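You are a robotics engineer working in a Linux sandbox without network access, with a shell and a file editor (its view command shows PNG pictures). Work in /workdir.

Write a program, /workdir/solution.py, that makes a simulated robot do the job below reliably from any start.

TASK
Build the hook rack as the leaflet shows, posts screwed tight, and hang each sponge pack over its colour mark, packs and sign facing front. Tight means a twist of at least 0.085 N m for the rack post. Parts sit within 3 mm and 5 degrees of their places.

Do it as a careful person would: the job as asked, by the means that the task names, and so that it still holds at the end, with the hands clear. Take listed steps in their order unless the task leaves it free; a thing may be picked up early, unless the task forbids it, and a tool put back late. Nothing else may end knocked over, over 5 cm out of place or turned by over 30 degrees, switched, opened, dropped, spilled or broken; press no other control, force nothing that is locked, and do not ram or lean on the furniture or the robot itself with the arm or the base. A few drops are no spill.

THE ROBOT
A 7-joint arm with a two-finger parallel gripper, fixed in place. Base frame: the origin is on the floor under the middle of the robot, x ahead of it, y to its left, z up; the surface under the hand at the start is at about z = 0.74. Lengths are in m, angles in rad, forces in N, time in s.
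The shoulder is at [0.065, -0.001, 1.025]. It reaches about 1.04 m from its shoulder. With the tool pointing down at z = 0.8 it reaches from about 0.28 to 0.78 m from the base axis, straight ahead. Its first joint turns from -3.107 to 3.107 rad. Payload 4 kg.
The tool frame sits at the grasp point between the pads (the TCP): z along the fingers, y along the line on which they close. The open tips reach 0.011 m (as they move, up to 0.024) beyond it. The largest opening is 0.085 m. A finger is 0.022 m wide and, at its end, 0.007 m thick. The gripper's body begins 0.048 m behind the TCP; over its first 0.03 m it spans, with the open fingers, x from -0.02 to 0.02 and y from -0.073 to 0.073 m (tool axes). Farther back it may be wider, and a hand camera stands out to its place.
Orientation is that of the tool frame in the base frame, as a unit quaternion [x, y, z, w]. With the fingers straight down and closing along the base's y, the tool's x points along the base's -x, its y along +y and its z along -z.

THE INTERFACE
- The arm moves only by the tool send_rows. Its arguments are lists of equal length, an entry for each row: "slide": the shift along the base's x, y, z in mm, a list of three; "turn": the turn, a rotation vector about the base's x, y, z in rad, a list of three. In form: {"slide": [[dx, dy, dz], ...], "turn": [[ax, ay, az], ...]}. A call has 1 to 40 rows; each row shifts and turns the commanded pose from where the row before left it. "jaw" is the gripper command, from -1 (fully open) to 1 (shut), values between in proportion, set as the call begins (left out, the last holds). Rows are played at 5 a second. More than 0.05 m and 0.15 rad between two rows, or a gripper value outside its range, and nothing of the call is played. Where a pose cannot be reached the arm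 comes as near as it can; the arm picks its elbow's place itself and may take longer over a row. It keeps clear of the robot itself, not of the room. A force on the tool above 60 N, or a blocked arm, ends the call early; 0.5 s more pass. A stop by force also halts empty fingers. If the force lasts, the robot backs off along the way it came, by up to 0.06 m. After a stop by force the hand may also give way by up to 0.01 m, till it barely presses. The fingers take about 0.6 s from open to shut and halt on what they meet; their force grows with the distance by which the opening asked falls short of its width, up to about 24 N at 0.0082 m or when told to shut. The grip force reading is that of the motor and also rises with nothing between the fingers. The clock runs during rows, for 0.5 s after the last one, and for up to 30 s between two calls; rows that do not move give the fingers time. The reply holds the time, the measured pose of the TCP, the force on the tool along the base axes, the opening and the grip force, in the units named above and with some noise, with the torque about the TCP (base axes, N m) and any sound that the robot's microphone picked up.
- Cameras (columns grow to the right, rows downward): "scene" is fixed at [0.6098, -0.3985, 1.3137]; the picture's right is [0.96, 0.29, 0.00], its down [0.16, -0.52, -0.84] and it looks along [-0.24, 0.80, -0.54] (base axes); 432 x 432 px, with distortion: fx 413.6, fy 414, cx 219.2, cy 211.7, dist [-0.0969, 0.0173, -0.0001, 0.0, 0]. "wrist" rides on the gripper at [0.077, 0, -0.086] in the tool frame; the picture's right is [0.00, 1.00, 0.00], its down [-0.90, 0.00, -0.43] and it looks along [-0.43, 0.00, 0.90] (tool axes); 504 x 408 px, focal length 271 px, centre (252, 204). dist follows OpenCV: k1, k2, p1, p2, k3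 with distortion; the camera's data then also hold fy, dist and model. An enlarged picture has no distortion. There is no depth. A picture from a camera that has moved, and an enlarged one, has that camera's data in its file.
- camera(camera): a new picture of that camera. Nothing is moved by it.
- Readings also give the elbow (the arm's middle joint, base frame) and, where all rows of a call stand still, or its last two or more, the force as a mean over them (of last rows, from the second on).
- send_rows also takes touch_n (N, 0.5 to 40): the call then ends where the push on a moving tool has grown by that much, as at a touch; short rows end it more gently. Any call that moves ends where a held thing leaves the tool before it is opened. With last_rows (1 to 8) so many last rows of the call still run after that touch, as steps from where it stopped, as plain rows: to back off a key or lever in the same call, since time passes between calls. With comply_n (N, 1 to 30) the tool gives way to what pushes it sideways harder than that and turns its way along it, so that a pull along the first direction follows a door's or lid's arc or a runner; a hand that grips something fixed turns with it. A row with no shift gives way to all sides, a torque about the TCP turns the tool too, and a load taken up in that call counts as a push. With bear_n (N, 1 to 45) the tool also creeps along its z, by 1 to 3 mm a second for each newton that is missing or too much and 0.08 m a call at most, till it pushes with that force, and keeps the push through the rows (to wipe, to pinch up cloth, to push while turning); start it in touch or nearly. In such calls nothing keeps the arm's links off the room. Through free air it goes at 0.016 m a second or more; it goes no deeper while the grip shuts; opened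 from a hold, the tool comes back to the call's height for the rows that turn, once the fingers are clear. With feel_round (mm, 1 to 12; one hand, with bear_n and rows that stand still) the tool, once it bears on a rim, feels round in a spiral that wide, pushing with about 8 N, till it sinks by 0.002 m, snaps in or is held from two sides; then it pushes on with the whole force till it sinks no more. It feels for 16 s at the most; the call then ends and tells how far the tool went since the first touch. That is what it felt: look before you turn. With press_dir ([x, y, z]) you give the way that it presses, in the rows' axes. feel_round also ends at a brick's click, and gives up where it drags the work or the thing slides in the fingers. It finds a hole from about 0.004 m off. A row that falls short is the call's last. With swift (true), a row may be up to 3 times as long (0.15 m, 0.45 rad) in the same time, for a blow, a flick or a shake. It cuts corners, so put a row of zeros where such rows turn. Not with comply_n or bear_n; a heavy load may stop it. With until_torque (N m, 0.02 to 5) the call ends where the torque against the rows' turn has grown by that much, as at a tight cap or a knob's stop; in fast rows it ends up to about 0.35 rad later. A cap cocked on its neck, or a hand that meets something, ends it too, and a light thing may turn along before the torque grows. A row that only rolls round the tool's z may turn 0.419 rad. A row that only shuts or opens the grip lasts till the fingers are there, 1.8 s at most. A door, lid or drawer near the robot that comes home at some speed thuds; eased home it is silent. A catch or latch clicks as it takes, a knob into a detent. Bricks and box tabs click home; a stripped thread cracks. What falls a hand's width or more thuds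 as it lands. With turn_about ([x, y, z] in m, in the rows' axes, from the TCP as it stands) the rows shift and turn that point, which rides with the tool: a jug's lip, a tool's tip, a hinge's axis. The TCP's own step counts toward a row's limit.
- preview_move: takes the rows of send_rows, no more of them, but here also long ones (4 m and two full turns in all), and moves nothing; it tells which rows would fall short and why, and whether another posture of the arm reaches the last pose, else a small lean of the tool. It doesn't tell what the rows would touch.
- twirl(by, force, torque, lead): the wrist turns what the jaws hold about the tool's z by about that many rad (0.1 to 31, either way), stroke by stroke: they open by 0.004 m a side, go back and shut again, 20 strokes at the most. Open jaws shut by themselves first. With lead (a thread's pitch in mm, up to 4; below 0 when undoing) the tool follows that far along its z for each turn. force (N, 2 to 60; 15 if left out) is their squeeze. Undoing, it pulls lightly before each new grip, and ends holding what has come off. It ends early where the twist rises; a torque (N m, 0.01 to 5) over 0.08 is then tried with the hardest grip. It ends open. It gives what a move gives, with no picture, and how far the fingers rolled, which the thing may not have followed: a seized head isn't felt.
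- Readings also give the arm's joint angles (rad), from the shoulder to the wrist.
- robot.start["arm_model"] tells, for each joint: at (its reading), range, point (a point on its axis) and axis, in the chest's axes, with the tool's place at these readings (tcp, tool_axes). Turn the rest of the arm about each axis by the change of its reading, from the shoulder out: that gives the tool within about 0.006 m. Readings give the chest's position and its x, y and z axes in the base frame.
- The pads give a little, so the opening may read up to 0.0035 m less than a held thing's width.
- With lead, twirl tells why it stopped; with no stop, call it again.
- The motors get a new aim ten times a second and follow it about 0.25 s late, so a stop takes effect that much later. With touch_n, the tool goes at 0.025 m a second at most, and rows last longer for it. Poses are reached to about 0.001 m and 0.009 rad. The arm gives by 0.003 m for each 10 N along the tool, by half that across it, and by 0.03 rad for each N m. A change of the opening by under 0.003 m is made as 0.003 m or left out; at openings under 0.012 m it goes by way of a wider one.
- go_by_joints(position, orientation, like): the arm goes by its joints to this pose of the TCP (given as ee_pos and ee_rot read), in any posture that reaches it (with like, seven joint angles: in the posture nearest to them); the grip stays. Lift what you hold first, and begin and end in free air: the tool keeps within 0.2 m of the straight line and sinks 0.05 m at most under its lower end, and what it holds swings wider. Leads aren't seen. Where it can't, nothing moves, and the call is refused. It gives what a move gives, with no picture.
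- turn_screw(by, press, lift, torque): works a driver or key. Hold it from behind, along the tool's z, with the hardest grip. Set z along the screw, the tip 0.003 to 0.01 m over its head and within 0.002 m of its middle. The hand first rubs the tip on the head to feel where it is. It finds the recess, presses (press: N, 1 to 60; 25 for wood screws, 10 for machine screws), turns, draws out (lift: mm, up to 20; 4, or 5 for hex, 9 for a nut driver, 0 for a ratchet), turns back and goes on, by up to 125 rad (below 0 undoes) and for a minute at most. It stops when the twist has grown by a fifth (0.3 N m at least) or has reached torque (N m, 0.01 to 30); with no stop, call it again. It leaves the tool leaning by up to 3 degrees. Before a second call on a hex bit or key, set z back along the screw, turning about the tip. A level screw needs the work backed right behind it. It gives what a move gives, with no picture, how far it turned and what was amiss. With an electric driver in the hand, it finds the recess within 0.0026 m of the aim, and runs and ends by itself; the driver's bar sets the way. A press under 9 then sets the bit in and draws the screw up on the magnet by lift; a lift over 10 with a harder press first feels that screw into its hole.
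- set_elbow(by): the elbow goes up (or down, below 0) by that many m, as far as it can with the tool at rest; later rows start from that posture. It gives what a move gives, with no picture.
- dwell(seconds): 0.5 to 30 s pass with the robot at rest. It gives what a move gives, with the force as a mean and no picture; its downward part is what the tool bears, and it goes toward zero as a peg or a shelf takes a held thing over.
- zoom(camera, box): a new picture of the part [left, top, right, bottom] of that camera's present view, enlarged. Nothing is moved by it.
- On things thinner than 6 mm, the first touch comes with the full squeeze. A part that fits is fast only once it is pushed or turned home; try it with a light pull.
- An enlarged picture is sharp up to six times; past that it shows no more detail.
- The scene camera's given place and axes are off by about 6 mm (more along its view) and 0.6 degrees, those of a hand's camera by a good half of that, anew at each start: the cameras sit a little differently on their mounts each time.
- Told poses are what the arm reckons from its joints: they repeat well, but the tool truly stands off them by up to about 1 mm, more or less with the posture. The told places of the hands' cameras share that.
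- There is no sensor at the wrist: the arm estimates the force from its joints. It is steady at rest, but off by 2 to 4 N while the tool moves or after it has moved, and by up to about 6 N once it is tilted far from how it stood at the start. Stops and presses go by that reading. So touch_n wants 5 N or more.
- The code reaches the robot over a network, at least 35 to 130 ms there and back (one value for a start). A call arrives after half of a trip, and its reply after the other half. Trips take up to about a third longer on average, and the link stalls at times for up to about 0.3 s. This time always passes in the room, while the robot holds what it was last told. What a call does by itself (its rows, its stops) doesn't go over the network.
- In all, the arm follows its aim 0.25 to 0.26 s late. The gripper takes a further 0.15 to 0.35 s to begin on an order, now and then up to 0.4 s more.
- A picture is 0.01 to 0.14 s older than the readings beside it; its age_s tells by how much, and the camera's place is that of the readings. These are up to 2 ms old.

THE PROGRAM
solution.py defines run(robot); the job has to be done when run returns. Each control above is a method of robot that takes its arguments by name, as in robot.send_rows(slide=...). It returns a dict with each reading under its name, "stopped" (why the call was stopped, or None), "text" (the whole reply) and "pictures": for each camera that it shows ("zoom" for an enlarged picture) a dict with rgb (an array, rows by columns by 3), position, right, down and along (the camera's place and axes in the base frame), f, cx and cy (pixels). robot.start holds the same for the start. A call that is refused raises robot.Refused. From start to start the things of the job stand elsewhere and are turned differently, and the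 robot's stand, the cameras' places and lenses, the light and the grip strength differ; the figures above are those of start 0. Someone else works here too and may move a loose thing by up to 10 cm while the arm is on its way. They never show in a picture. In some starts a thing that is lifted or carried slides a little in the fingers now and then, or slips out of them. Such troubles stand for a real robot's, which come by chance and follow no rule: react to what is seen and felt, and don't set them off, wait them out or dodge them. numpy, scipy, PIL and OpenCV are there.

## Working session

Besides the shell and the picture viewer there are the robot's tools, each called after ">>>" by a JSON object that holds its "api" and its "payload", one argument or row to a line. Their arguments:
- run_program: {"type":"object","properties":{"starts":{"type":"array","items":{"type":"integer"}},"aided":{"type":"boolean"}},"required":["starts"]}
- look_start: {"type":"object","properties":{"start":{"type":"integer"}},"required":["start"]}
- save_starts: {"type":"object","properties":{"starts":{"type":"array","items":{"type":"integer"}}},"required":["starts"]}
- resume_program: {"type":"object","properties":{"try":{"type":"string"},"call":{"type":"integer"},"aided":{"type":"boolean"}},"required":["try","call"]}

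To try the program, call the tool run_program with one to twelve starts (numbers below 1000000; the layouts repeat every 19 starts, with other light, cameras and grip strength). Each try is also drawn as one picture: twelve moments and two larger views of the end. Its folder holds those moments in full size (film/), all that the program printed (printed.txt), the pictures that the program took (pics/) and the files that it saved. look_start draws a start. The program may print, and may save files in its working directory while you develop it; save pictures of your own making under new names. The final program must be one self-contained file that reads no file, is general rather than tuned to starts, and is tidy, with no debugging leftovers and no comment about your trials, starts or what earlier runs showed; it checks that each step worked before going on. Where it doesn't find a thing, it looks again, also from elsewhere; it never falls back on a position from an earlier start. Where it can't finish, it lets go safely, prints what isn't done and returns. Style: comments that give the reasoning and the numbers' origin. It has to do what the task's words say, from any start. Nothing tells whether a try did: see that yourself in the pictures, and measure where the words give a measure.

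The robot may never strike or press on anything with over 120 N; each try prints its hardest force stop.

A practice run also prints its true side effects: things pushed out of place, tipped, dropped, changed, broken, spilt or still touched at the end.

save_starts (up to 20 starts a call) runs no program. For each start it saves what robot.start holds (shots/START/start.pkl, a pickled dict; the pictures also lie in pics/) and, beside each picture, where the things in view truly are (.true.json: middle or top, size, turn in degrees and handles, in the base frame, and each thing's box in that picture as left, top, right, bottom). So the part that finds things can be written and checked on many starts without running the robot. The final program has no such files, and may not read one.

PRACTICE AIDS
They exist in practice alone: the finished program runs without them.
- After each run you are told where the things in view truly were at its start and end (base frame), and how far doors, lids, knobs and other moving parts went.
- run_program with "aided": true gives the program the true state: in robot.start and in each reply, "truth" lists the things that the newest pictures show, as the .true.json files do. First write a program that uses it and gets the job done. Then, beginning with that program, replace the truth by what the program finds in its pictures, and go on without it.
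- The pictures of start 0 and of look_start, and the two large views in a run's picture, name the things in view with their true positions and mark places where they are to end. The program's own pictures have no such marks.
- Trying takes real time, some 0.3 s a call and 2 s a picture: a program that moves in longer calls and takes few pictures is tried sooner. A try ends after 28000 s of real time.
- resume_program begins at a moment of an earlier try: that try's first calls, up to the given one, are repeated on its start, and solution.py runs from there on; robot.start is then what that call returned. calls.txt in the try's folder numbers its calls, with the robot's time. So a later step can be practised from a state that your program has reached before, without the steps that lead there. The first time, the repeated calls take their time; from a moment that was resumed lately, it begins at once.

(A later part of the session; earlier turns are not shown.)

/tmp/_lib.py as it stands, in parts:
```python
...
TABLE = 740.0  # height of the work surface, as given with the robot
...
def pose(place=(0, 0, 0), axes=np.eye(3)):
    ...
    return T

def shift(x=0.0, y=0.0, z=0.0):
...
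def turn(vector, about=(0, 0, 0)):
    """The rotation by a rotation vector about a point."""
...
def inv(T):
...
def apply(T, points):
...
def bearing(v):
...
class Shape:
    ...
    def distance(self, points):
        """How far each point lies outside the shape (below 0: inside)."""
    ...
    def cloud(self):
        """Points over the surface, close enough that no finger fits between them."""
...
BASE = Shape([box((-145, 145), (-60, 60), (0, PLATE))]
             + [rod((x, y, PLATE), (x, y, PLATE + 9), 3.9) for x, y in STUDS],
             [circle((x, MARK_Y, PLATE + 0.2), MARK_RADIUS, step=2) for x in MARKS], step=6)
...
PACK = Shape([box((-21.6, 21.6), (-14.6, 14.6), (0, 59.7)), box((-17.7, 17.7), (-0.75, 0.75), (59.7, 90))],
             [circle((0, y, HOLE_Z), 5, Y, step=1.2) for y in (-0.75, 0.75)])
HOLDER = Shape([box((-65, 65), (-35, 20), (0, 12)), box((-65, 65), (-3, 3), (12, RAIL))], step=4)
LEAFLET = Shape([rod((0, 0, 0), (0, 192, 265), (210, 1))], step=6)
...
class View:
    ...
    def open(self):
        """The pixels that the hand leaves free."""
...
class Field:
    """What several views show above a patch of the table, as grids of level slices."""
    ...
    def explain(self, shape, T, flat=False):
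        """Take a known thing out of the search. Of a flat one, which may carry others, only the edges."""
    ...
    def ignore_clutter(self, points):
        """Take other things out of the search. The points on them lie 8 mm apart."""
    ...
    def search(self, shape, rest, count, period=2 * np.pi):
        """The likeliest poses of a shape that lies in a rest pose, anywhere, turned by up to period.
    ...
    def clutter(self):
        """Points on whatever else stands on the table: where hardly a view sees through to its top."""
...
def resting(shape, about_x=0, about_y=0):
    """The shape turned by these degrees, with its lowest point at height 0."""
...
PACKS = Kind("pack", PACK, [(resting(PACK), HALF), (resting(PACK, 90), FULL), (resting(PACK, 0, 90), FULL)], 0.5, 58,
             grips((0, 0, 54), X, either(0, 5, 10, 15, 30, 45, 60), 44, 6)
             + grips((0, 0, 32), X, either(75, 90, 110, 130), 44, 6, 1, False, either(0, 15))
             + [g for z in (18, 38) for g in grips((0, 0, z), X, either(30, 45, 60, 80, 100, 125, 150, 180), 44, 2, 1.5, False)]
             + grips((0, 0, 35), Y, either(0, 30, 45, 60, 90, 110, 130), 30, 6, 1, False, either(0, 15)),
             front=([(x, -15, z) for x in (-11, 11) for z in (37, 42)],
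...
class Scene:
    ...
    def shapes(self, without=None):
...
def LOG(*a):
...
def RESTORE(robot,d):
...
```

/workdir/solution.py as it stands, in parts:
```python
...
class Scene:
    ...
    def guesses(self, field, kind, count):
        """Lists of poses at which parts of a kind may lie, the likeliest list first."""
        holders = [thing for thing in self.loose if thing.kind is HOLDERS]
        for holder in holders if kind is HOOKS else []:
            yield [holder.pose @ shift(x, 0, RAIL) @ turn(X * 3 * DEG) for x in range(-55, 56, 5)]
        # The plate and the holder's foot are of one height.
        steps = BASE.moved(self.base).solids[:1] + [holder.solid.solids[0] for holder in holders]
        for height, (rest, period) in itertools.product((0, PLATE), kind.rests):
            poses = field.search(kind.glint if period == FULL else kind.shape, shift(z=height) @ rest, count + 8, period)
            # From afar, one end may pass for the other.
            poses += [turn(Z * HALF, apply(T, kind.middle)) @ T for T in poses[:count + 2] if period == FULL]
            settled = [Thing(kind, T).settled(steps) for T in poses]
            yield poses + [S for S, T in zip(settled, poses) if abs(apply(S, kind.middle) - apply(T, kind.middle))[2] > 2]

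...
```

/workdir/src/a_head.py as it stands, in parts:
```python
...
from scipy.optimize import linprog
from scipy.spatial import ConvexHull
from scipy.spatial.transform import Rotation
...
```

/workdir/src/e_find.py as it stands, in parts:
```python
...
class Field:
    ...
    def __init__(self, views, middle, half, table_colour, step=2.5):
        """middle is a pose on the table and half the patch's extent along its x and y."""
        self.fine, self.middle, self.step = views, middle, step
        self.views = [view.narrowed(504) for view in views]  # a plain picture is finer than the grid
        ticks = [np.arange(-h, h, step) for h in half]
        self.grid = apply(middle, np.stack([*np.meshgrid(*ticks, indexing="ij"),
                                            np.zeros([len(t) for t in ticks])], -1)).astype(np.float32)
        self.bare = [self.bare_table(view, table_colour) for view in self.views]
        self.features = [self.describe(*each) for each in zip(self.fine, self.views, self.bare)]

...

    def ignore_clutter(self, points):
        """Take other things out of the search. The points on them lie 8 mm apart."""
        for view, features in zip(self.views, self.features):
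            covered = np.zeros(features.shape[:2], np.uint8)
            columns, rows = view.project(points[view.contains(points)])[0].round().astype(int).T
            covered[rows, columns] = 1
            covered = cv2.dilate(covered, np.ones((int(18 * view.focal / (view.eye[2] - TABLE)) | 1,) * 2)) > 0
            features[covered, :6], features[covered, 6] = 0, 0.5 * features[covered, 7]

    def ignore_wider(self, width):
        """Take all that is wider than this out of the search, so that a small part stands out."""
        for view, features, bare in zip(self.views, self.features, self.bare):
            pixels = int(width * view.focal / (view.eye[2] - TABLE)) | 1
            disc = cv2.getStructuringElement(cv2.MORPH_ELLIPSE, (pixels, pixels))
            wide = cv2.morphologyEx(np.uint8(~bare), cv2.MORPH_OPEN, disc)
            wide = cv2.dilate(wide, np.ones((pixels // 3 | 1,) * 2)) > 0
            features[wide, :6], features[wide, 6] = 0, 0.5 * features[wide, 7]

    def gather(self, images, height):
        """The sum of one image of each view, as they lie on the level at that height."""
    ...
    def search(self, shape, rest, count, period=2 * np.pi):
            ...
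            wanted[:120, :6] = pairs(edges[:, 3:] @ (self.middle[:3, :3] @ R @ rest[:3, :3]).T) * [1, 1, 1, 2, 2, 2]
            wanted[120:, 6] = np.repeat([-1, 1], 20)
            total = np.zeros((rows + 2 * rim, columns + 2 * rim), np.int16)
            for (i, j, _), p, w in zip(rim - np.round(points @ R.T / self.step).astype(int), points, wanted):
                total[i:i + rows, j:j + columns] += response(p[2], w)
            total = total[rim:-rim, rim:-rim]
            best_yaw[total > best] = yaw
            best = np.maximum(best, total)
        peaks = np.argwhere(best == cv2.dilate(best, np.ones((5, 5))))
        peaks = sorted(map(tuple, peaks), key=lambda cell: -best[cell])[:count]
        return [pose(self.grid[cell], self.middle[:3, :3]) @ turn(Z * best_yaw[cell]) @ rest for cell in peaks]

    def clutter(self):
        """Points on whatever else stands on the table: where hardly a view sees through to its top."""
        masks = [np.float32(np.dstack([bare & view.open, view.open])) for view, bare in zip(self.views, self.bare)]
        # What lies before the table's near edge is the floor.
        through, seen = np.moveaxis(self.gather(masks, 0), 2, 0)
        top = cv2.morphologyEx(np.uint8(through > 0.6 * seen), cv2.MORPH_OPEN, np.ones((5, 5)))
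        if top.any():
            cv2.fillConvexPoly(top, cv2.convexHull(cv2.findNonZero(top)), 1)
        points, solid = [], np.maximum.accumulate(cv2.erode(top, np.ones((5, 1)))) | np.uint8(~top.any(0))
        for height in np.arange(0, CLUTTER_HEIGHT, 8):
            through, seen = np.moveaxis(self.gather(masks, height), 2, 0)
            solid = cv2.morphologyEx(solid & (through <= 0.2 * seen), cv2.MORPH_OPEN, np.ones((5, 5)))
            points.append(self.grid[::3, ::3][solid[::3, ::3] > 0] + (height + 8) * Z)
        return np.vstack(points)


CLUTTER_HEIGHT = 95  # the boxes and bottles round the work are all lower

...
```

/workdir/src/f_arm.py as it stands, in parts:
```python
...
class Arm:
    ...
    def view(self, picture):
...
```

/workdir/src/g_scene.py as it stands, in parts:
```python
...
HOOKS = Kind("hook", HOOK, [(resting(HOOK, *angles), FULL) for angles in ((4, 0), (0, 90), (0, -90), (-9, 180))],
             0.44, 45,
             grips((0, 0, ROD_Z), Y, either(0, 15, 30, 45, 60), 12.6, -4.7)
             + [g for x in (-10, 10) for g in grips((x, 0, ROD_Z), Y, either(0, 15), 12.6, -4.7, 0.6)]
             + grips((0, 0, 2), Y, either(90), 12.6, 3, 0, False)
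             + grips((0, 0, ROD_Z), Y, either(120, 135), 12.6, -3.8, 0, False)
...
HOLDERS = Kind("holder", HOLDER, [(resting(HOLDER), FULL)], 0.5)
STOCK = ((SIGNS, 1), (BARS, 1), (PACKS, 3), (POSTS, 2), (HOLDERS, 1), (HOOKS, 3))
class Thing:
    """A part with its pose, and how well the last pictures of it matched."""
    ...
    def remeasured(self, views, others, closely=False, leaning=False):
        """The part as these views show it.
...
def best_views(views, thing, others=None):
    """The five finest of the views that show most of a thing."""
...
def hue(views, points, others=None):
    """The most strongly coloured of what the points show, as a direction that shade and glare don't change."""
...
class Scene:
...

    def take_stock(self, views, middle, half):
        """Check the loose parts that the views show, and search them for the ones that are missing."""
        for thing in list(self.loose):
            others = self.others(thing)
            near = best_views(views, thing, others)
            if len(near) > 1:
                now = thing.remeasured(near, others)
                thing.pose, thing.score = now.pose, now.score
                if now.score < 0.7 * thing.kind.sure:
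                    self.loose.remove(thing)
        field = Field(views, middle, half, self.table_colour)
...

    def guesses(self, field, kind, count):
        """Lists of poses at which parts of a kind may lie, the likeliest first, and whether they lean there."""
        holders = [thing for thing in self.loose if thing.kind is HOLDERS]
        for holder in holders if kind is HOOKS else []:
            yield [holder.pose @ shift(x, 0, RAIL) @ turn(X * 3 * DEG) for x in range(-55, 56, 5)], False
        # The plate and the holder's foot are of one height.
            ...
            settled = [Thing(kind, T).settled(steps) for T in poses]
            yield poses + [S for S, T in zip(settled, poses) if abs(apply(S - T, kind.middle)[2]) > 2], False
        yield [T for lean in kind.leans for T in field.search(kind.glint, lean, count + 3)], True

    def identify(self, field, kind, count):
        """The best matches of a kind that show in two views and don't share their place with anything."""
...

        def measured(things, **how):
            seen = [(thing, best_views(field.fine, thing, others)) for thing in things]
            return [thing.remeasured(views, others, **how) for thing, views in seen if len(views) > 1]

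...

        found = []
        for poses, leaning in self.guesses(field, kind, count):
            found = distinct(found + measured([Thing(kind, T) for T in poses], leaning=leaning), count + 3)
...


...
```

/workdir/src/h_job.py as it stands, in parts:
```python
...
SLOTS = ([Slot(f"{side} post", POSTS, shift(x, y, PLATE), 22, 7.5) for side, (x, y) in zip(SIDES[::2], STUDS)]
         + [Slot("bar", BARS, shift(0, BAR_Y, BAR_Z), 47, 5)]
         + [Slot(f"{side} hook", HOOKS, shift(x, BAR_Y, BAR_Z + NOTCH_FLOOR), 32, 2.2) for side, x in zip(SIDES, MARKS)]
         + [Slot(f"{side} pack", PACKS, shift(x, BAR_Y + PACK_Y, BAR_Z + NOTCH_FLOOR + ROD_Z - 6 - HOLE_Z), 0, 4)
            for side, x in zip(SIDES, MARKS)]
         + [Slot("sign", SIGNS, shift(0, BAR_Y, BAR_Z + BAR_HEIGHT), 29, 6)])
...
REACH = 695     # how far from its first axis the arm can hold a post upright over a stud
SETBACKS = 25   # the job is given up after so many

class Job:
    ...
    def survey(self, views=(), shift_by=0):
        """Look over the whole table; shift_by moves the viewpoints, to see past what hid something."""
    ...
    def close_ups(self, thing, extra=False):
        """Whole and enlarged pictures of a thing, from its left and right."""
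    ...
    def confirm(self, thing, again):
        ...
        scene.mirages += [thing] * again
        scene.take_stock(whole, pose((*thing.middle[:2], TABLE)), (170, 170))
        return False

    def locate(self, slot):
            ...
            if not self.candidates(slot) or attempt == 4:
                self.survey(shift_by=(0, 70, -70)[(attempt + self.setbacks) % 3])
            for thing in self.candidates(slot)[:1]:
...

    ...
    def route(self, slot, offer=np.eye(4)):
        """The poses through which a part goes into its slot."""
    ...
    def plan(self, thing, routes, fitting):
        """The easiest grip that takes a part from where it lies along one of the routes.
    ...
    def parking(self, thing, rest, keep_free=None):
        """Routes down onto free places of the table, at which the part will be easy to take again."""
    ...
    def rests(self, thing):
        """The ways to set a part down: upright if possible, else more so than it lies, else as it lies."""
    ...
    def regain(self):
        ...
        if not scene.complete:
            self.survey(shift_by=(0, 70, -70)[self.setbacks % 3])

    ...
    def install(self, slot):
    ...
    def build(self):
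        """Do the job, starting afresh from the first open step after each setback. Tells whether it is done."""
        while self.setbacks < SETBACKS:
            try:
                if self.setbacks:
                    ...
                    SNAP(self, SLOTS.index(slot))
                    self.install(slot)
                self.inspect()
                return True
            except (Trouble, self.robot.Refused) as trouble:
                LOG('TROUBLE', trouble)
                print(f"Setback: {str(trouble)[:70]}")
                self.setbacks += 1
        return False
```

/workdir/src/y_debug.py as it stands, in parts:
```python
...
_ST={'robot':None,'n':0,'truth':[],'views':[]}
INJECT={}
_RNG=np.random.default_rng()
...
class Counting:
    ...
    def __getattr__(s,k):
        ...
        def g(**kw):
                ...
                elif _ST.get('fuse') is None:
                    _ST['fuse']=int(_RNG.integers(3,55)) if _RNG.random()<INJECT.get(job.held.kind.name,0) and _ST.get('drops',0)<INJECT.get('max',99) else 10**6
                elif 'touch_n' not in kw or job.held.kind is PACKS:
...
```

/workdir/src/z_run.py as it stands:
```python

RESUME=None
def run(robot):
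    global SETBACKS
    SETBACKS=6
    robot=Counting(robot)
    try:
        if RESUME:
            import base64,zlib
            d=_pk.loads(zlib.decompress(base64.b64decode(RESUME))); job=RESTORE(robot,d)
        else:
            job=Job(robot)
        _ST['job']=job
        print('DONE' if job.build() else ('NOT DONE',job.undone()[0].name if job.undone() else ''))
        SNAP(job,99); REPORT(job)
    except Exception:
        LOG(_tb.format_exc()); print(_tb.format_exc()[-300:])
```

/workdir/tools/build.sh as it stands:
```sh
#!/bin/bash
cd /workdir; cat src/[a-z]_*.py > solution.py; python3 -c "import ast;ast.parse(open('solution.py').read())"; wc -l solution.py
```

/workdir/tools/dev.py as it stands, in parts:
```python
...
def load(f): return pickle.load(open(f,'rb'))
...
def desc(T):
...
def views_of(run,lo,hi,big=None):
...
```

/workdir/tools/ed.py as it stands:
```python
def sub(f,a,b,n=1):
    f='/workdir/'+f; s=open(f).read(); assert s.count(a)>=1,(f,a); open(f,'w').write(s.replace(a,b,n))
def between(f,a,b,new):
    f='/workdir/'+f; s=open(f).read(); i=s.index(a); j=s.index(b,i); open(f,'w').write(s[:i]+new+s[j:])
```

View /workdir/view/a.png

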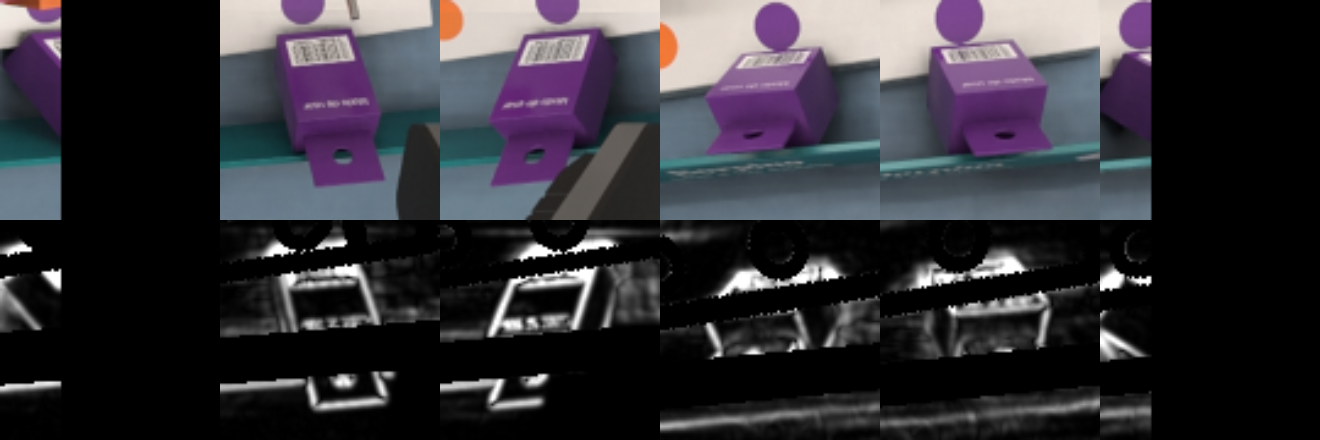

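```bash
cd /workdir && cat > /tmp/a.py <<'E'
exec(open('/workdir/tools/dev.py').read())
job=RESTORE(None,load('/workdir/runs/019_start9/snap8_2.pkl')); s=job.scene
s.loose=[t for t in s.loose if t.kind is not PACKS]
V=views_of('019_start9',400,430,True); centre=s.base[:3,3]
middle = pose((*centre[:2], TABLE)) @ turn(Z * bearing(centre - job.arm.shoulder)) @ shift(x=-30)
for step in (4,5,6):
  f=Field(V,middle,(340,520),s.table_colour,step)
  for sh,T in s.shapes(): f.explain(sh,T,flat=sh in (BASE,HOLDER))
  if step==4: c=f.clutter(); st=c[np.linalg.norm((c-(442,211,0))[:,:2],axis=1)>70]
  f.ignore_clutter(st); t=time.time()
  for lean in PACKS.leans[:3]+[resting(PACK,40)]:
    P=f.search(PACK,lean,8); print(step,[int(np.linalg.norm(apply(T,PACKS.middle)-(442,211,785))) for T in P],apply(P[0],PACKS.middle).round())
  print(time.time()-t)
E
python3 /tmp/a.py
```

```text
4 [199, 310, 432, 269, 340, 233, 500, 278] [243. 192. 787.]
4 [255, 233, 222, 438, 473, 252, 207, 421] [187. 232. 782.]
4 [215, 208, 441, 197, 468, 167, 238, 176] [228. 196. 770.]
4 [204, 221, 443, 236, 258, 260, 187, 368] [239. 182. 784.]
2.191028356552124
5 [422, 199, 188, 550, 492, 562, 265, 320] [ 57. 384. 787.]
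5 [233, 260, 442, 374, 173, 203, 471, 169] [209. 211. 782.]
5 [214, 441, 468, 167, 177, 257, 240, 412] [228. 192. 770.]
5 [1, 442, 204, 221, 227, 261, 365, 191] [442. 211. 784.]
1.4277751445770264
6 [200, 274, 182, 234, 372, 326, 308, 418] [243. 189. 787.]
6 [233, 257, 173, 441, 375, 205, 470, 168] [209. 208. 782.]
6 [440, 208, 171, 467, 229, 240, 174, 169] [ 36. 382. 770.]
6 [266, 442, 233, 477, 205, 373, 169, 172] [176. 237. 784.]
1.0537874698638916
```

```bash
cd /workdir && cat > /tmp/e.py <<'E'
exec(open('/workdir/tools/ed.py').read())
A='src/f_arm.py'; H='src/h_job.py'; G='src/g_scene.py'; F='src/e_find.py'
between(F,'    def ignore_clutter(','    def ignore_wider','')
between(F,'    def clutter(self):','CLUTTER_HEIGHT = ','''    def seen_through(self, height):
        """Of the views that show each cell of a level, the share that see bare table through it."""
        masks = [np.float32(np.dstack([bare & view.open, view.open])) for view, bare in zip(self.views, self.bare)]
        through, seen = np.moveaxis(self.gather(masks, height), 2, 0)
        return through / np.maximum(seen, 1e-3)

    @cached_property
    def past_edge(self):
        """The cells behind the table's near edge. Before it lies the floor."""
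        top = cv2.morphologyEx(np.uint8(self.seen_through(0) > 0.6), cv2.MORPH_OPEN, np.ones((5, 5)))
        if top.any():
            cv2.fillConvexPoly(top, cv2.convexHull(cv2.findNonZero(top)), 1)
        return (np.maximum.accumulate(cv2.erode(top, np.ones((5, 1)))) > 0) | ~top.any(0)

    def clutter(self):
        """Points on whatever else stands on the table: where hardly a view sees through to its top."""
        points, solid = [], np.uint8(self.past_edge)
        for height in np.arange(0, CLUTTER_HEIGHT, 8):
            solid = cv2.morphologyEx(solid & (self.seen_through(height) <= 0.2), cv2.MORPH_OPEN, np.ones((5, 5)))
            points.append(self.grid[::3, ::3][solid[::3, ::3] > 0] + (height + 8) * Z)
        return np.vstack(points)


''')
sub(F,'''np.argwhere(best == cv2.dilate(best, np.ones((5, 5))))''','''np.argwhere((best == cv2.dilate(best, np.ones((5, 5)))) & self.past_edge)''')
between(G,'    def take_stock(self','    def guesses(','''    def field(self, views, middle, half, step=2.5):
        """What the views show of a patch of the table, without the things that are known."""
        field = Field(views, middle, half, self.table_colour, step)
        for shape, T in self.shapes():
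            field.explain(shape, T, flat=shape in (BASE, HOLDER))
        return field

    def take_stock(self, views, middle, half, leaning=False):
        """Check the loose parts that the views show, and search them for the ones that are missing."""
        for thing in list(self.loose):
            others = self.others(thing)
            near = best_views(views, thing, others)
            if len(near) > 1:
                now = thing.remeasured(near, others, leaning=leaning)
                thing.pose, thing.score = now.pose, now.score
                if now.score < 0.7 * thing.kind.sure:
                    self.loose.remove(thing)
        field = self.field(views, middle, half)

        def guesses(kind, count):
            yield from ((poses, False) for poses in self.guesses(field, kind, count))
            if leaning:  # its angle is then known only roughly, which a coarser grid forgives
                coarse = self.field(views, middle, half, 2.5 if kind is HOOKS else 4)
                yield [T for lean in kind.leans for T in coarse.search(kind.glint, lean, count + 3)], True

        for kind, _ in STOCK:
            missing = self.missing(kind)
            if kind is HOOKS and missing > 0:
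                field.ignore_wider(26)  # a hook's saddle is 22 mm at most
            for thing in self.identify(views, kind, missing, guesses(kind, missing)) if missing > 0 else []:
                if kind is PACKS:
                    thing.colour = hue(best_views(views, thing), apply(thing.pose, PACK.cloud[::5]))
                self.loose.append(thing)
                field.explain(kind.shape, thing.pose, flat=kind is HOLDERS)
        LOG('stock', *[f'{t.kind.name}{t.middle[0]:.0f},{t.middle[1]:.0f},{t.middle[2]:.0f}:{t.score:.2f}' for t in self.loose])
        return field

    def new_heaps(self):
        """The places of the three largest unknown things that haven't always been there."""
        points = self.clutter[cKDTree(self.strangers).query(self.clutter, distance_upper_bound=20)[0] > 20]
        heaps = []
        while len(points) > 10 and len(heaps) < 3:
            heaps.append(points[cKDTree(points).query_ball_point(points, 30, return_length=True).argmax()])
            points = points[np.linalg.norm(points - heaps[-1], axis=1) > 120]
        return heaps

''')
sub('src/a_head.py','import ConvexHull','import ConvexHull, cKDTree')
sub(G,'''"""Lists of poses at which parts of a kind may lie, the likeliest first, and whether they lean there."""''','''"""Lists of poses at which parts of a kind may lie, the likeliest list first."""''')
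sub(G,'''for x in range(-55, 56, 5)], False''','''for x in range(-55, 56, 5)]''')
sub(G,'''> 2], False
        yield [T for lean in kind.leans for T in field.search(kind.glint, lean, count + 3)], True
''','''> 2]
''')
sub(G,'def identify(self, field, kind, count):','def identify(self, views, kind, count, guesses):')
sub(G,'''best_views(field.fine, thing, others)) for thing in things]
            return [thing.remeasured(views, others, **how) for thing, views in seen if len(views) > 1]''','''best_views(views, thing, others)) for thing in things]
            return [thing.remeasured(near, others, **how) for thing, near in seen if len(near) > 1]''')
sub(G,'for poses, leaning in self.guesses(field, kind, count):','for poses, leaning in guesses:')
sub(F,'self.fine, self.middle, self.step = views, middle, step','self.middle, self.step = middle, step')
sub(F,'zip(self.fine, self.views, self.bare)','zip(views, self.views, self.bare)')
sub(H,'''        scene.take_stock(whole, pose((*thing.middle[:2], TABLE)), (170, 170))
        return False
''','''        self.search_round(thing.middle, whole)
        return False

    def search_round(self, point, views):
        patch = pose((*point[:2], TABLE)) @ turn(Z * bearing(point - self.arm.shoulder))
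        self.scene.take_stock(views, patch, (170, 170), leaning=True)

    def hunt(self, attempt):
        """Look for missing parts all over the table, and closely at whatever unknown thing is new there."""
        self.survey(shift_by=(0, 70, -70)[attempt % 3])
        for heap in self.scene.new_heaps():
            if not self.scene.complete:
                self.search_round(heap, self.close_ups(Thing(PACKS, pose((*heap[:2], TABLE))), extra=True)[0])
''')
sub(H,'self.survey(shift_by=(0, 70, -70)[(attempt + self.setbacks) % 3])','self.hunt(attempt + self.setbacks)')
sub(H,'self.survey(shift_by=(0, 70, -70)[self.setbacks % 3])','self.hunt(self.setbacks)')
E
python3 /tmp/e.py && cat > /tmp/a.py <<'E'
exec(open('/workdir/tools/dev.py').read())
job=RESTORE(None,load('/workdir/runs/019_start9/snap8_2.pkl')); s=job.scene
s.loose=[t for t in s.loose if t.kind is not PACKS]
V=views_of('019_start9',400,430,True); centre=s.base[:3,3]
middle = pose((*centre[:2], TABLE)) @ turn(Z * bearing(centre - job.arm.shoulder)) @ shift(x=-30)
s.strangers=load('/workdir/runs/019_start9/snap0.pkl')['clutter'].astype(float)
t=time.time(); s.clutter=s.take_stock(V,middle,(340,520)).clutter(); print(time.time()-t, s.new_heaps())
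s.loose=[t for t in s.loose if t.kind is not PACKS]
t=time.time(); job.search_round(np.array([468,243,0]),[v for v in views_of('019_start9',389,398) if v.focal<300]); print(time.time()-t)
p=[t for t in s.loose if t.kind is PACKS][0]; print(desc(p.pose)); s.clutter=s.strangers
t=time.time(); job.plan(p,[job.route(SLOTS[8])],True); print(time.time()-t)
for r in job.rests(p): job.plan(p,job.parking(p,r),False); print(time.time()-t)
E
python3 /tmp/a.py
```

```text
stock sign410,216,766:0.51 holder617,140,760:0.80
15.028058528900146 [array([708.3 , 446.23, 772.  ]), array([582.48, 595.2 , 772.  ]), array([444.74, 223.61, 764.  ])]
stock sign410,216,766:0.43 holder617,140,760:0.80 pack442,212,785:0.67
10.578061580657959
[461.33 233.01 750.07] yaw -44.00 z[-0.43 -0.48  0.77]
plan pack True inf None
0.22472834587097168
plan pack False 3.13 (44, 60, array([ 0.  , -0.5 , -0.87]), array([398.01,  -0.23,   0.38,   0.56]), array([516.1 ,   0.01,   1.22,   0.02]))
1.592982530593872
plan pack False 2.9 (44, 60, array([ 0.  , -0.5 , -0.87]), array([398.01,  -0.23,   0.38,   0.56]), array([602.79,  -0.03,   0.81,  -0.01]))
2.664886474609375
```

```bash
cd /workdir && cat > /tmp/e.py <<'E'
exec(open('/workdir/tools/ed.py').read())
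H='src/h_job.py'; G='src/g_scene.py'
sub(G,'''        heaps = []
''','''        points, heaps = points[LEAFLET.distance(apply(inv(self.leaflet), points)) > 45], []
''')
sub(H,'''SETBACKS = 25   # the job is given up after so many''','''SETBACKS = 8    # the job is given up after so many in a row''')
sub(H,'''        while self.setbacks < SETBACKS:
            try:''','''        most, last = 0, 0  # the most parts that were fitted yet, and the count of setbacks by then
        while self.setbacks < last + SETBACKS:
            try:''')
sub(H,'''                    self.install(slot)
''','''                    self.install(slot)
                    if len(self.scene.fitted) > most:
                        most, last = len(self.scene.fitted), self.setbacks
''')
sub(H,'''                print(f"Setback: {str(trouble)[:70]}")
''','')
sub('src/z_run.py','SETBACKS=6','SETBACKS=5')
sub('src/y_debug.py','INJECT={}',"INJECT={'post':0.35,'hook':0.45,'pack':0.5,'sign':0.9,'max':7}")
sub('src/y_debug.py',"_RNG.integers(3,55)","_RNG.integers(3,45)")
E
python3 /tmp/e.py && bash tools/build.sh
```

```text
1975 solution.py
```

>>> {"api": "run_program", "payload": {
  "starts": [8,11,12,13,15,18],
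  "aided": true
}}

```text
start 8: the program ran to its end; ended at 1115 s after 476 calls; force stops 0; side effects: none; picture: runs/020_start8/film.png
truly, at the start (base frame, m): hook rack base middle [0.468, 0.451, 0.751], turned -48.0 degrees; notched bar middle [0.433, 0.191, 0.749], turned 131.0 degrees; saddle hook middle [0.54, 0.224, 0.771], turned -45.0 degrees; saddle hook middle [0.572, 0.192, 0.771], turned -45.0 degrees; saddle hook middle [0.604, 0.16, 0.771], turned -45.0 degrees; pink sponge pack middle [0.32, 0.584, 0.785], turned -69.0 degrees; orange sponge pack middle [0.341, 0.65, 0.785], turned -59.0 degrees; purple sponge pack middle [0.219, 0.492, 0.785], turned -47.0 degrees; hook rack sign middle [0.346, 0.371, 0.766], turned -44.0 degrees; rack post middle [0.649, 0.32, 0.75], turned -76.0 degrees; rack post middle [0.701, 0.28, 0.75], turned -11.0 degrees; hook holder middle [0.588, 0.207, 0.76], turned -45.0 degrees; wrapped soap middle [0.661, 0.032, 0.765], turned -45.0 degrees; lip balm middle [0.714, 0.085, 0.773], turned -45.0 degrees
truly, at the end (base frame, m): hook rack base middle [0.468, 0.451, 0.751], turned -48.0 degrees; notched bar middle [0.495, 0.475, 0.881], turned -48.0 degrees; saddle hook middle [0.426, 0.508, 0.877], turned -48.0 degrees; saddle hook middle [0.417, 0.51, 0.758], turned 141.0 degrees; saddle hook middle [0.428, 0.509, 0.759], turned -82.0 degrees; pink sponge pack middle [0.32, 0.584, 0.785], turned -69.0 degrees; orange sponge pack middle [0.341, 0.65, 0.785], turned -59.0 degrees; purple sponge pack middle [0.219, 0.492, 0.785], turned -47.0 degrees; hook rack sign middle [0.329, 0.347, 0.747], turned -39.0 degrees; rack post middle [0.578, 0.381, 0.831], turned 146.0 degrees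; rack post middle [0.411, 0.568, 0.831], turned -163.0 degrees; hook holder middle [0.587, 0.207, 0.76], turned -45.0 degrees; hook rack leaflet middle [0.692, 0.583, 0.873], turned -39.0 degrees
truly, parts that move: brown carton right wall turns from 90 (shut) to 0 (open) degrees: 2 at the start, 2 to 2 on the way, 2 at the end; brown carton right bottom flap turns from 90 (shut) to 0 (open) degrees: -0 at the start, -0 to -0 on the way, -0 at the end; brown carton back bottom flap turns from 90 (shut) to 0 (open) degrees: 0 at the start, 0 to 0 on the way, 0 at the end; brown carton right top flap turns from 90 (shut) to 0 (open) degrees: -0 at the start, -0 to -0 on the way, -0 at the end
('NOT DONE', 'left hook')

start 11: the program ran to its end; ended at 313 s after 174 calls; force stops 0; side effects: none; picture: runs/020_start11/film.png
truly, at the start (base frame, m): hook rack base middle [0.483, 0.44, 0.751], turned -43.0 degrees; notched bar middle [0.337, 0.328, 0.749], turned -41.0 degrees; saddle hook middle [0.496, 0.176, 0.771], turned -27.0 degrees; saddle hook middle [0.536, 0.156, 0.771], turned -27.0 degrees; saddle hook middle [0.576, 0.136, 0.771], turned -27.0 degrees; pink sponge pack middle [0.293, 0.547, 0.785], turned -10.0 degrees; orange sponge pack middle [0.321, 0.653, 0.785], turned -22.0 degrees; purple sponge pack middle [0.216, 0.5, 0.785], turned -21.0 degrees; hook rack sign middle [0.382, 0.376, 0.766], turned 129.0 degrees; rack post middle [0.671, 0.342, 0.75], turned 30.0 degrees; rack post middle [0.75, 0.278, 0.75], turned -126.0 degrees; wrapped soap middle [0.661, 0.032, 0.765], turned -45.0 degrees; hook holder middle [0.546, 0.175, 0.76], turned -27.0 degrees; lip balm middle [0.714, 0.085, 0.773], turned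 -45.0 degrees
truly, at the end (base frame, m): hook rack base middle [0.483, 0.44, 0.751], turned -43.0 degrees; notched bar middle [0.337, 0.328, 0.749], turned -41.0 degrees; saddle hook middle [0.496, 0.176, 0.771], turned -27.0 degrees; saddle hook middle [0.536, 0.156, 0.771], turned -27.0 degrees; saddle hook middle [0.576, 0.136, 0.771], turned -27.0 degrees; pink sponge pack middle [0.293, 0.547, 0.785], turned -10.0 degrees; orange sponge pack middle [0.321, 0.653, 0.785], turned -22.0 degrees; purple sponge pack middle [0.216, 0.5, 0.785], turned -21.0 degrees; hook rack sign middle [0.382, 0.376, 0.766], turned 129.0 degrees; rack post middle [0.663, 0.358, 0.75], turned 117.0 degrees; rack post middle [0.81, 0.229, 0.75], turned -106.0 degrees; hook holder middle [0.546, 0.175, 0.76], turned -27.0 degrees
truly, parts that move: brown carton back wall turns from 90 (shut) to 0 (open) degrees: 178 at the start, 178 to 178 on the way, 178 at the end; brown carton right wall turns from 90 (shut) to 0 (open) degrees: 2 at the start, 2 to 2 on the way, 2 at the end; brown carton right bottom flap turns from 90 (shut) to 0 (open) degrees: -0 at the start, -0 to -0 on the way, -0 at the end
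('NOT DONE', 'left post')

start 12: the program ran to its end; ended at 1674 s after 780 calls; force stops 1, the hardest at 60 N; side effects: hr hook0 on the floor; picture: runs/020_start12/film.png
truly, at the start (base frame, m): hook rack base middle [0.512, 0.354, 0.751], turned -51.0 degrees; notched bar middle [0.375, 0.237, 0.749], turned -37.0 degrees; saddle hook middle [0.515, 0.07, 0.771], turned -20.0 degrees; saddle hook middle [0.557, 0.055, 0.771], turned -20.0 degrees; saddle hook middle [0.6, 0.04, 0.771], turned -20.0 degrees; pink sponge pack middle [0.309, 0.504, 0.785], turned -62.0 degrees; orange sponge pack middle [0.501, 0.586, 0.785], turned -31.0 degrees; purple sponge pack middle [0.225, 0.367, 0.785], turned -22.0 degrees; hook rack sign middle [0.435, 0.272, 0.766], turned -47.0 degrees; rack post middle [0.72, 0.234, 0.75], turned 49.0 degrees; rack post middle [0.788, 0.175, 0.818], turned 97.0 degrees; face powder box middle [0.11, 0.52, 0.752], turned -45.0 degrees; address label middle [0.285, 0.653, 0.815], turned -45.0 degrees; mascara box middle [0.177, 0.601, 0.751], turned -45.0 degrees; label feeder middle [0.33, 0.697, 0.777], turned -45.0 degrees; brown carton right bottom flap middle [0.023, 0.638, 0.744], turned to -0.0 degrees (shut 90.0, open 0.0)
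truly, at the end (base frame, m): hook rack base middle [0.512, 0.354, 0.751], turned -51.0 degrees; notched bar middle [0.539, 0.377, 0.881], turned -51.0 degrees; saddle hook middle [0.472, 0.412, 0.877], turned -51.0 degrees; saddle hook middle [0.517, 0.358, 0.877], turned -51.0 degrees; pink sponge pack middle [0.309, 0.504, 0.785], turned -62.0 degrees; orange sponge pack middle [0.501, 0.586, 0.785], turned -31.0 degrees; purple sponge pack middle [0.225, 0.367, 0.785], turned -22.0 degrees; hook rack sign middle [0.437, 0.274, 0.766], turned -48.0 degrees; rack post middle [0.618, 0.279, 0.831], turned -9.0 degrees; rack post middle [0.46, 0.473, 0.831], turned -167.0 degrees; hook holder middle [0.564, 0.074, 0.76], turned -20.0 degrees; address label middle [0.285, 0.653, 0.815], turned -45.0 degrees; hook rack leaflet middle [0.753, 0.551, 0.873], turned -50.0 degrees
truly, parts that move: brown carton right bottom flap turns from 90 (shut) to 0 (open) degrees: -0 at the start, -0 to -0 on the way, -0 at the end; brown carton right top flap turns from 90 (shut) to 0 (open) degrees: -0 at the start, -0 to -0 on the way, -0 at the end; brown carton back bottom flap turns from 90 (shut) to 0 (open) degrees: 0 at the start, 0 to 0 on the way, 0 at the end; brown carton right wall turns from 90 (shut) to 0 (open) degrees: 2 at the start, 2 to 2 on the way, 2 at the end
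('NOT DONE', 'middle hook')

start 13: the program ran to its end; ended at 384 s after 155 calls; force stops 0; side effects: none; picture: runs/020_start13/film.png
truly, at the start (base frame, m): hook rack base middle [0.518, 0.343, 0.751], turned -52.0 degrees; notched bar middle [0.414, 0.141, 0.749], turned -45.0 degrees; saddle hook middle [0.55, 0.099, 0.771], turned -48.0 degrees; saddle hook middle [0.58, 0.065, 0.771], turned -48.0 degrees; saddle hook middle [0.611, 0.032, 0.771], turned -48.0 degrees; pink sponge pack middle [0.326, 0.475, 0.785], turned 87.0 degrees; orange sponge pack middle [0.454, 0.582, 0.785], turned -67.0 degrees; purple sponge pack middle [0.244, 0.335, 0.785], turned -33.0 degrees; hook rack sign middle [0.371, 0.327, 0.766], turned 135.0 degrees; rack post middle [0.687, 0.216, 0.75], turned 33.0 degrees; rack post middle [0.805, 0.191, 0.818], turned 115.0 degrees; hook holder middle [0.596, 0.08, 0.76], turned -48.0 degrees; hook rack leaflet middle [0.719, 0.574, 0.873], turned -52.0 degrees
truly, at the end (base frame, m): hook rack base middle [0.518, 0.342, 0.751], turned -52.0 degrees; notched bar middle [0.414, 0.141, 0.749], turned -45.0 degrees; saddle hook middle [0.55, 0.099, 0.771], turned -48.0 degrees; saddle hook middle [0.58, 0.065, 0.771], turned -48.0 degrees; saddle hook middle [0.611, 0.032, 0.771], turned -48.0 degrees; pink sponge pack middle [0.326, 0.475, 0.785], turned 87.0 degrees; orange sponge pack middle [0.454, 0.582, 0.785], turned -67.0 degrees; purple sponge pack middle [0.244, 0.335, 0.785], turned -33.0 degrees; hook rack sign middle [0.371, 0.327, 0.766], turned 135.0 degrees; rack post middle [0.561, 0.155, 0.75], turned 89.0 degrees; rack post middle [0.469, 0.463, 0.831], turned -179.0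 degrees; hook holder middle [0.596, 0.08, 0.76], turned -48.0 degrees; hook rack leaflet middle [0.719, 0.574, 0.873], turned -52.0 degrees; address label middle [0.285, 0.653, 0.815], turned -45.0 degrees
truly, parts that move: brown carton back top flap turns from 90 (shut) to 0 (open) degrees: 0 at the start, 0 to 0 on the way, 0 at the end; brown carton right top flap turns from 90 (shut) to 0 (open) degrees: -0 at the start, -0 to -0 on the way, -0 at the end; brown carton right wall turns from 90 (shut) to 0 (open) degrees: 2 at the start, 2 to 2 on the way, 2 at the end; brown carton right bottom flap turns from 90 (shut) to 0 (open) degrees: -0 at the start, -0 to -0 on the way, -0 at the end; brown carton back bottom flap turns from 90 (shut) to 0 (open) degrees: 0 at the start, 0 to 0 on the way, 0 at the end
('NOT DONE', 'right post')

start 15: the program ran to its end; ended at 1448 s after 1066 calls; force stops 0; side effects: none; picture: runs/020_start15/film.png
truly, at the start (base frame, m): hook rack base middle [0.513, 0.345, 0.751], turned -39.0 degrees; notched bar middle [0.371, 0.213, 0.749], turned -37.0 degrees; saddle hook middle [0.538, 0.082, 0.771], turned -58.0 degrees; saddle hook middle [0.562, 0.043, 0.771], turned -58.0 degrees; saddle hook middle [0.585, 0.005, 0.771], turned -58.0 degrees; pink sponge pack middle [0.33, 0.461, 0.785], turned -64.0 degrees; orange sponge pack middle [0.372, 0.556, 0.785], turned 102.0 degrees; purple sponge pack middle [0.25, 0.363, 0.785], turned -53.0 degrees; hook rack sign middle [0.418, 0.283, 0.766], turned -43.0 degrees; rack post middle [0.733, 0.289, 0.818], turned 113.0 degrees; rack post middle [0.708, 0.126, 0.818], turned 158.0 degrees; face powder box middle [0.11, 0.52, 0.752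], turned -45.0 degrees; address label middle [0.285, 0.653, 0.815], turned -45.0 degrees; mascara box middle [0.177, 0.601, 0.751], turned -45.0 degrees; label feeder middle [0.33, 0.697, 0.777], turned -45.0 degrees
truly, at the end (base frame, m): hook rack base middle [0.513, 0.345, 0.751], turned -39.0 degrees; notched bar middle [0.535, 0.373, 0.881], turned -38.0 degrees; saddle hook middle [0.517, 0.35, 0.877], turned -38.0 degrees; saddle hook middle [0.462, 0.394, 0.877], turned -38.0 degrees; saddle hook middle [0.572, 0.307, 0.877], turned -38.0 degrees; pink sponge pack middle [0.469, 0.275, 0.785], turned 141.0 degrees; orange sponge pack middle [0.372, 0.556, 0.785], turned 102.0 degrees; purple sponge pack middle [0.25, 0.363, 0.785], turned -53.0 degrees; hook rack sign middle [0.381, 0.244, 0.747], turned -43.0 degrees; rack post middle [0.437, 0.45, 0.831], turned 37.0 degrees; rack post middle [0.633, 0.295, 0.831], turned 165.0 degrees; hook holder middle [0.581, 0.055, 0.76], turned -59.0 degrees; hook rack leaflet middle [0.657, 0.609, 0.873], turned -49.0 degrees; address label middle [0.285, 0.653, 0.815], turned -45.0 degrees
truly, parts that move: brown carton right top flap turns from 90 (shut) to 0 (open) degrees: -0 at the start, -0 to -0 on the way, -0 at the end; brown carton back top flap turns from 90 (shut) to 0 (open) degrees: 0 at the start, 0 to 0 on the way, 0 at the end; brown carton right bottom flap turns from 90 (shut) to 0 (open) degrees: -0 at the start, -0 to -0 on the way, -0 at the end; brown carton back bottom flap turns from 90 (shut) to 0 (open) degrees: 0 at the start, 0 to 0 on the way, 0 at the end; brown carton right wall turns from 90 (shut) to 0 (open) degrees: 2 at the start, 2 to 2 on the way, 2 at the end; brown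 carton back wall turns from 90 (shut) to 0 (open) degrees: 178 at the start, 178 to 178 on the way, 178 at the end
('NOT DONE', 'left pack')

start 18: the program ran to its end; ended at 1451 s after 735 calls; force stops 0; side effects: none; picture: runs/020_start18/film.png
truly, at the start (base frame, m): hook rack base middle [0.504, 0.406, 0.751], turned -47.0 degrees; notched bar middle [0.334, 0.268, 0.749], turned -54.0 degrees; saddle hook middle [0.537, 0.143, 0.755], turned -17.0 degrees; saddle hook middle [0.589, 0.135, 0.771], turned -32.0 degrees; saddle hook middle [0.627, 0.111, 0.771], turned -32.0 degrees; pink sponge pack middle [0.29, 0.498, 0.785], turned 174.0 degrees; orange sponge pack middle [0.391, 0.592, 0.785], turned -73.0 degrees; purple sponge pack middle [0.192, 0.4, 0.785], turned -24.0 degrees; hook rack sign middle [0.448, 0.31, 0.766], turned -51.0 degrees; rack post middle [0.642, 0.273, 0.818], turned 143.0 degrees; rack post middle [0.771, 0.28, 0.818], turned 110.0 degrees; hook holder middle [0.601, 0.153, 0.76], turned -32.0 degrees; address label middle [0.25, 0.688, 0.815], turned -45.0 degrees
truly, at the end (base frame, m): hook rack base middle [0.504, 0.406, 0.751], turned -47.0 degrees; notched bar middle [0.53, 0.43, 0.882], turned -47.0 degrees; saddle hook middle [0.556, 0.36, 0.875], turned -47.0 degrees; saddle hook middle [0.461, 0.462, 0.875], turned -47.0 degrees; saddle hook middle [0.508, 0.411, 0.875], turned -47.0 degrees; pink sponge pack middle [0.458, 0.459, 0.836], turned -47.0 degrees; orange sponge pack middle [0.493, 0.396, 0.834], turned -47.0 degrees; purple sponge pack middle [0.192, 0.4, 0.785], turned -24.0 degrees; hook rack sign middle [0.451, 0.312, 0.766], turned -53.0 degrees; rack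 post middle [0.614, 0.338, 0.831], turned -91.0 degrees; rack post middle [0.445, 0.522, 0.831], turned 110.0 degrees; hook holder middle [0.601, 0.153, 0.76], turned -32.0 degrees; hook rack leaflet middle [0.696, 0.599, 0.873], turned -43.0 degrees; address label middle [0.25, 0.688, 0.815], turned -45.0 degrees
truly, parts that move: brown carton right wall turns from 90 (shut) to 0 (open) degrees: 2 at the start, 2 to 2 on the way, 2 at the end; brown carton right top flap turns from 90 (shut) to 0 (open) degrees: -0 at the start, -0 to -0 on the way, -0 at the end; brown carton right bottom flap turns from 90 (shut) to 0 (open) degrees: -0 at the start, -0 to -0 on the way, -0 at the end; brown carton back bottom flap turns from 90 (shut) to 0 (open) degrees: 0 at the start, 0 to 0 on the way, 0 at the end; brown carton back top flap turns from 90 (shut) to 0 (open) degrees: 0 at the start, 0 to 0 on the way, 0 at the end
('NOT DONE', 'middle pack')
```

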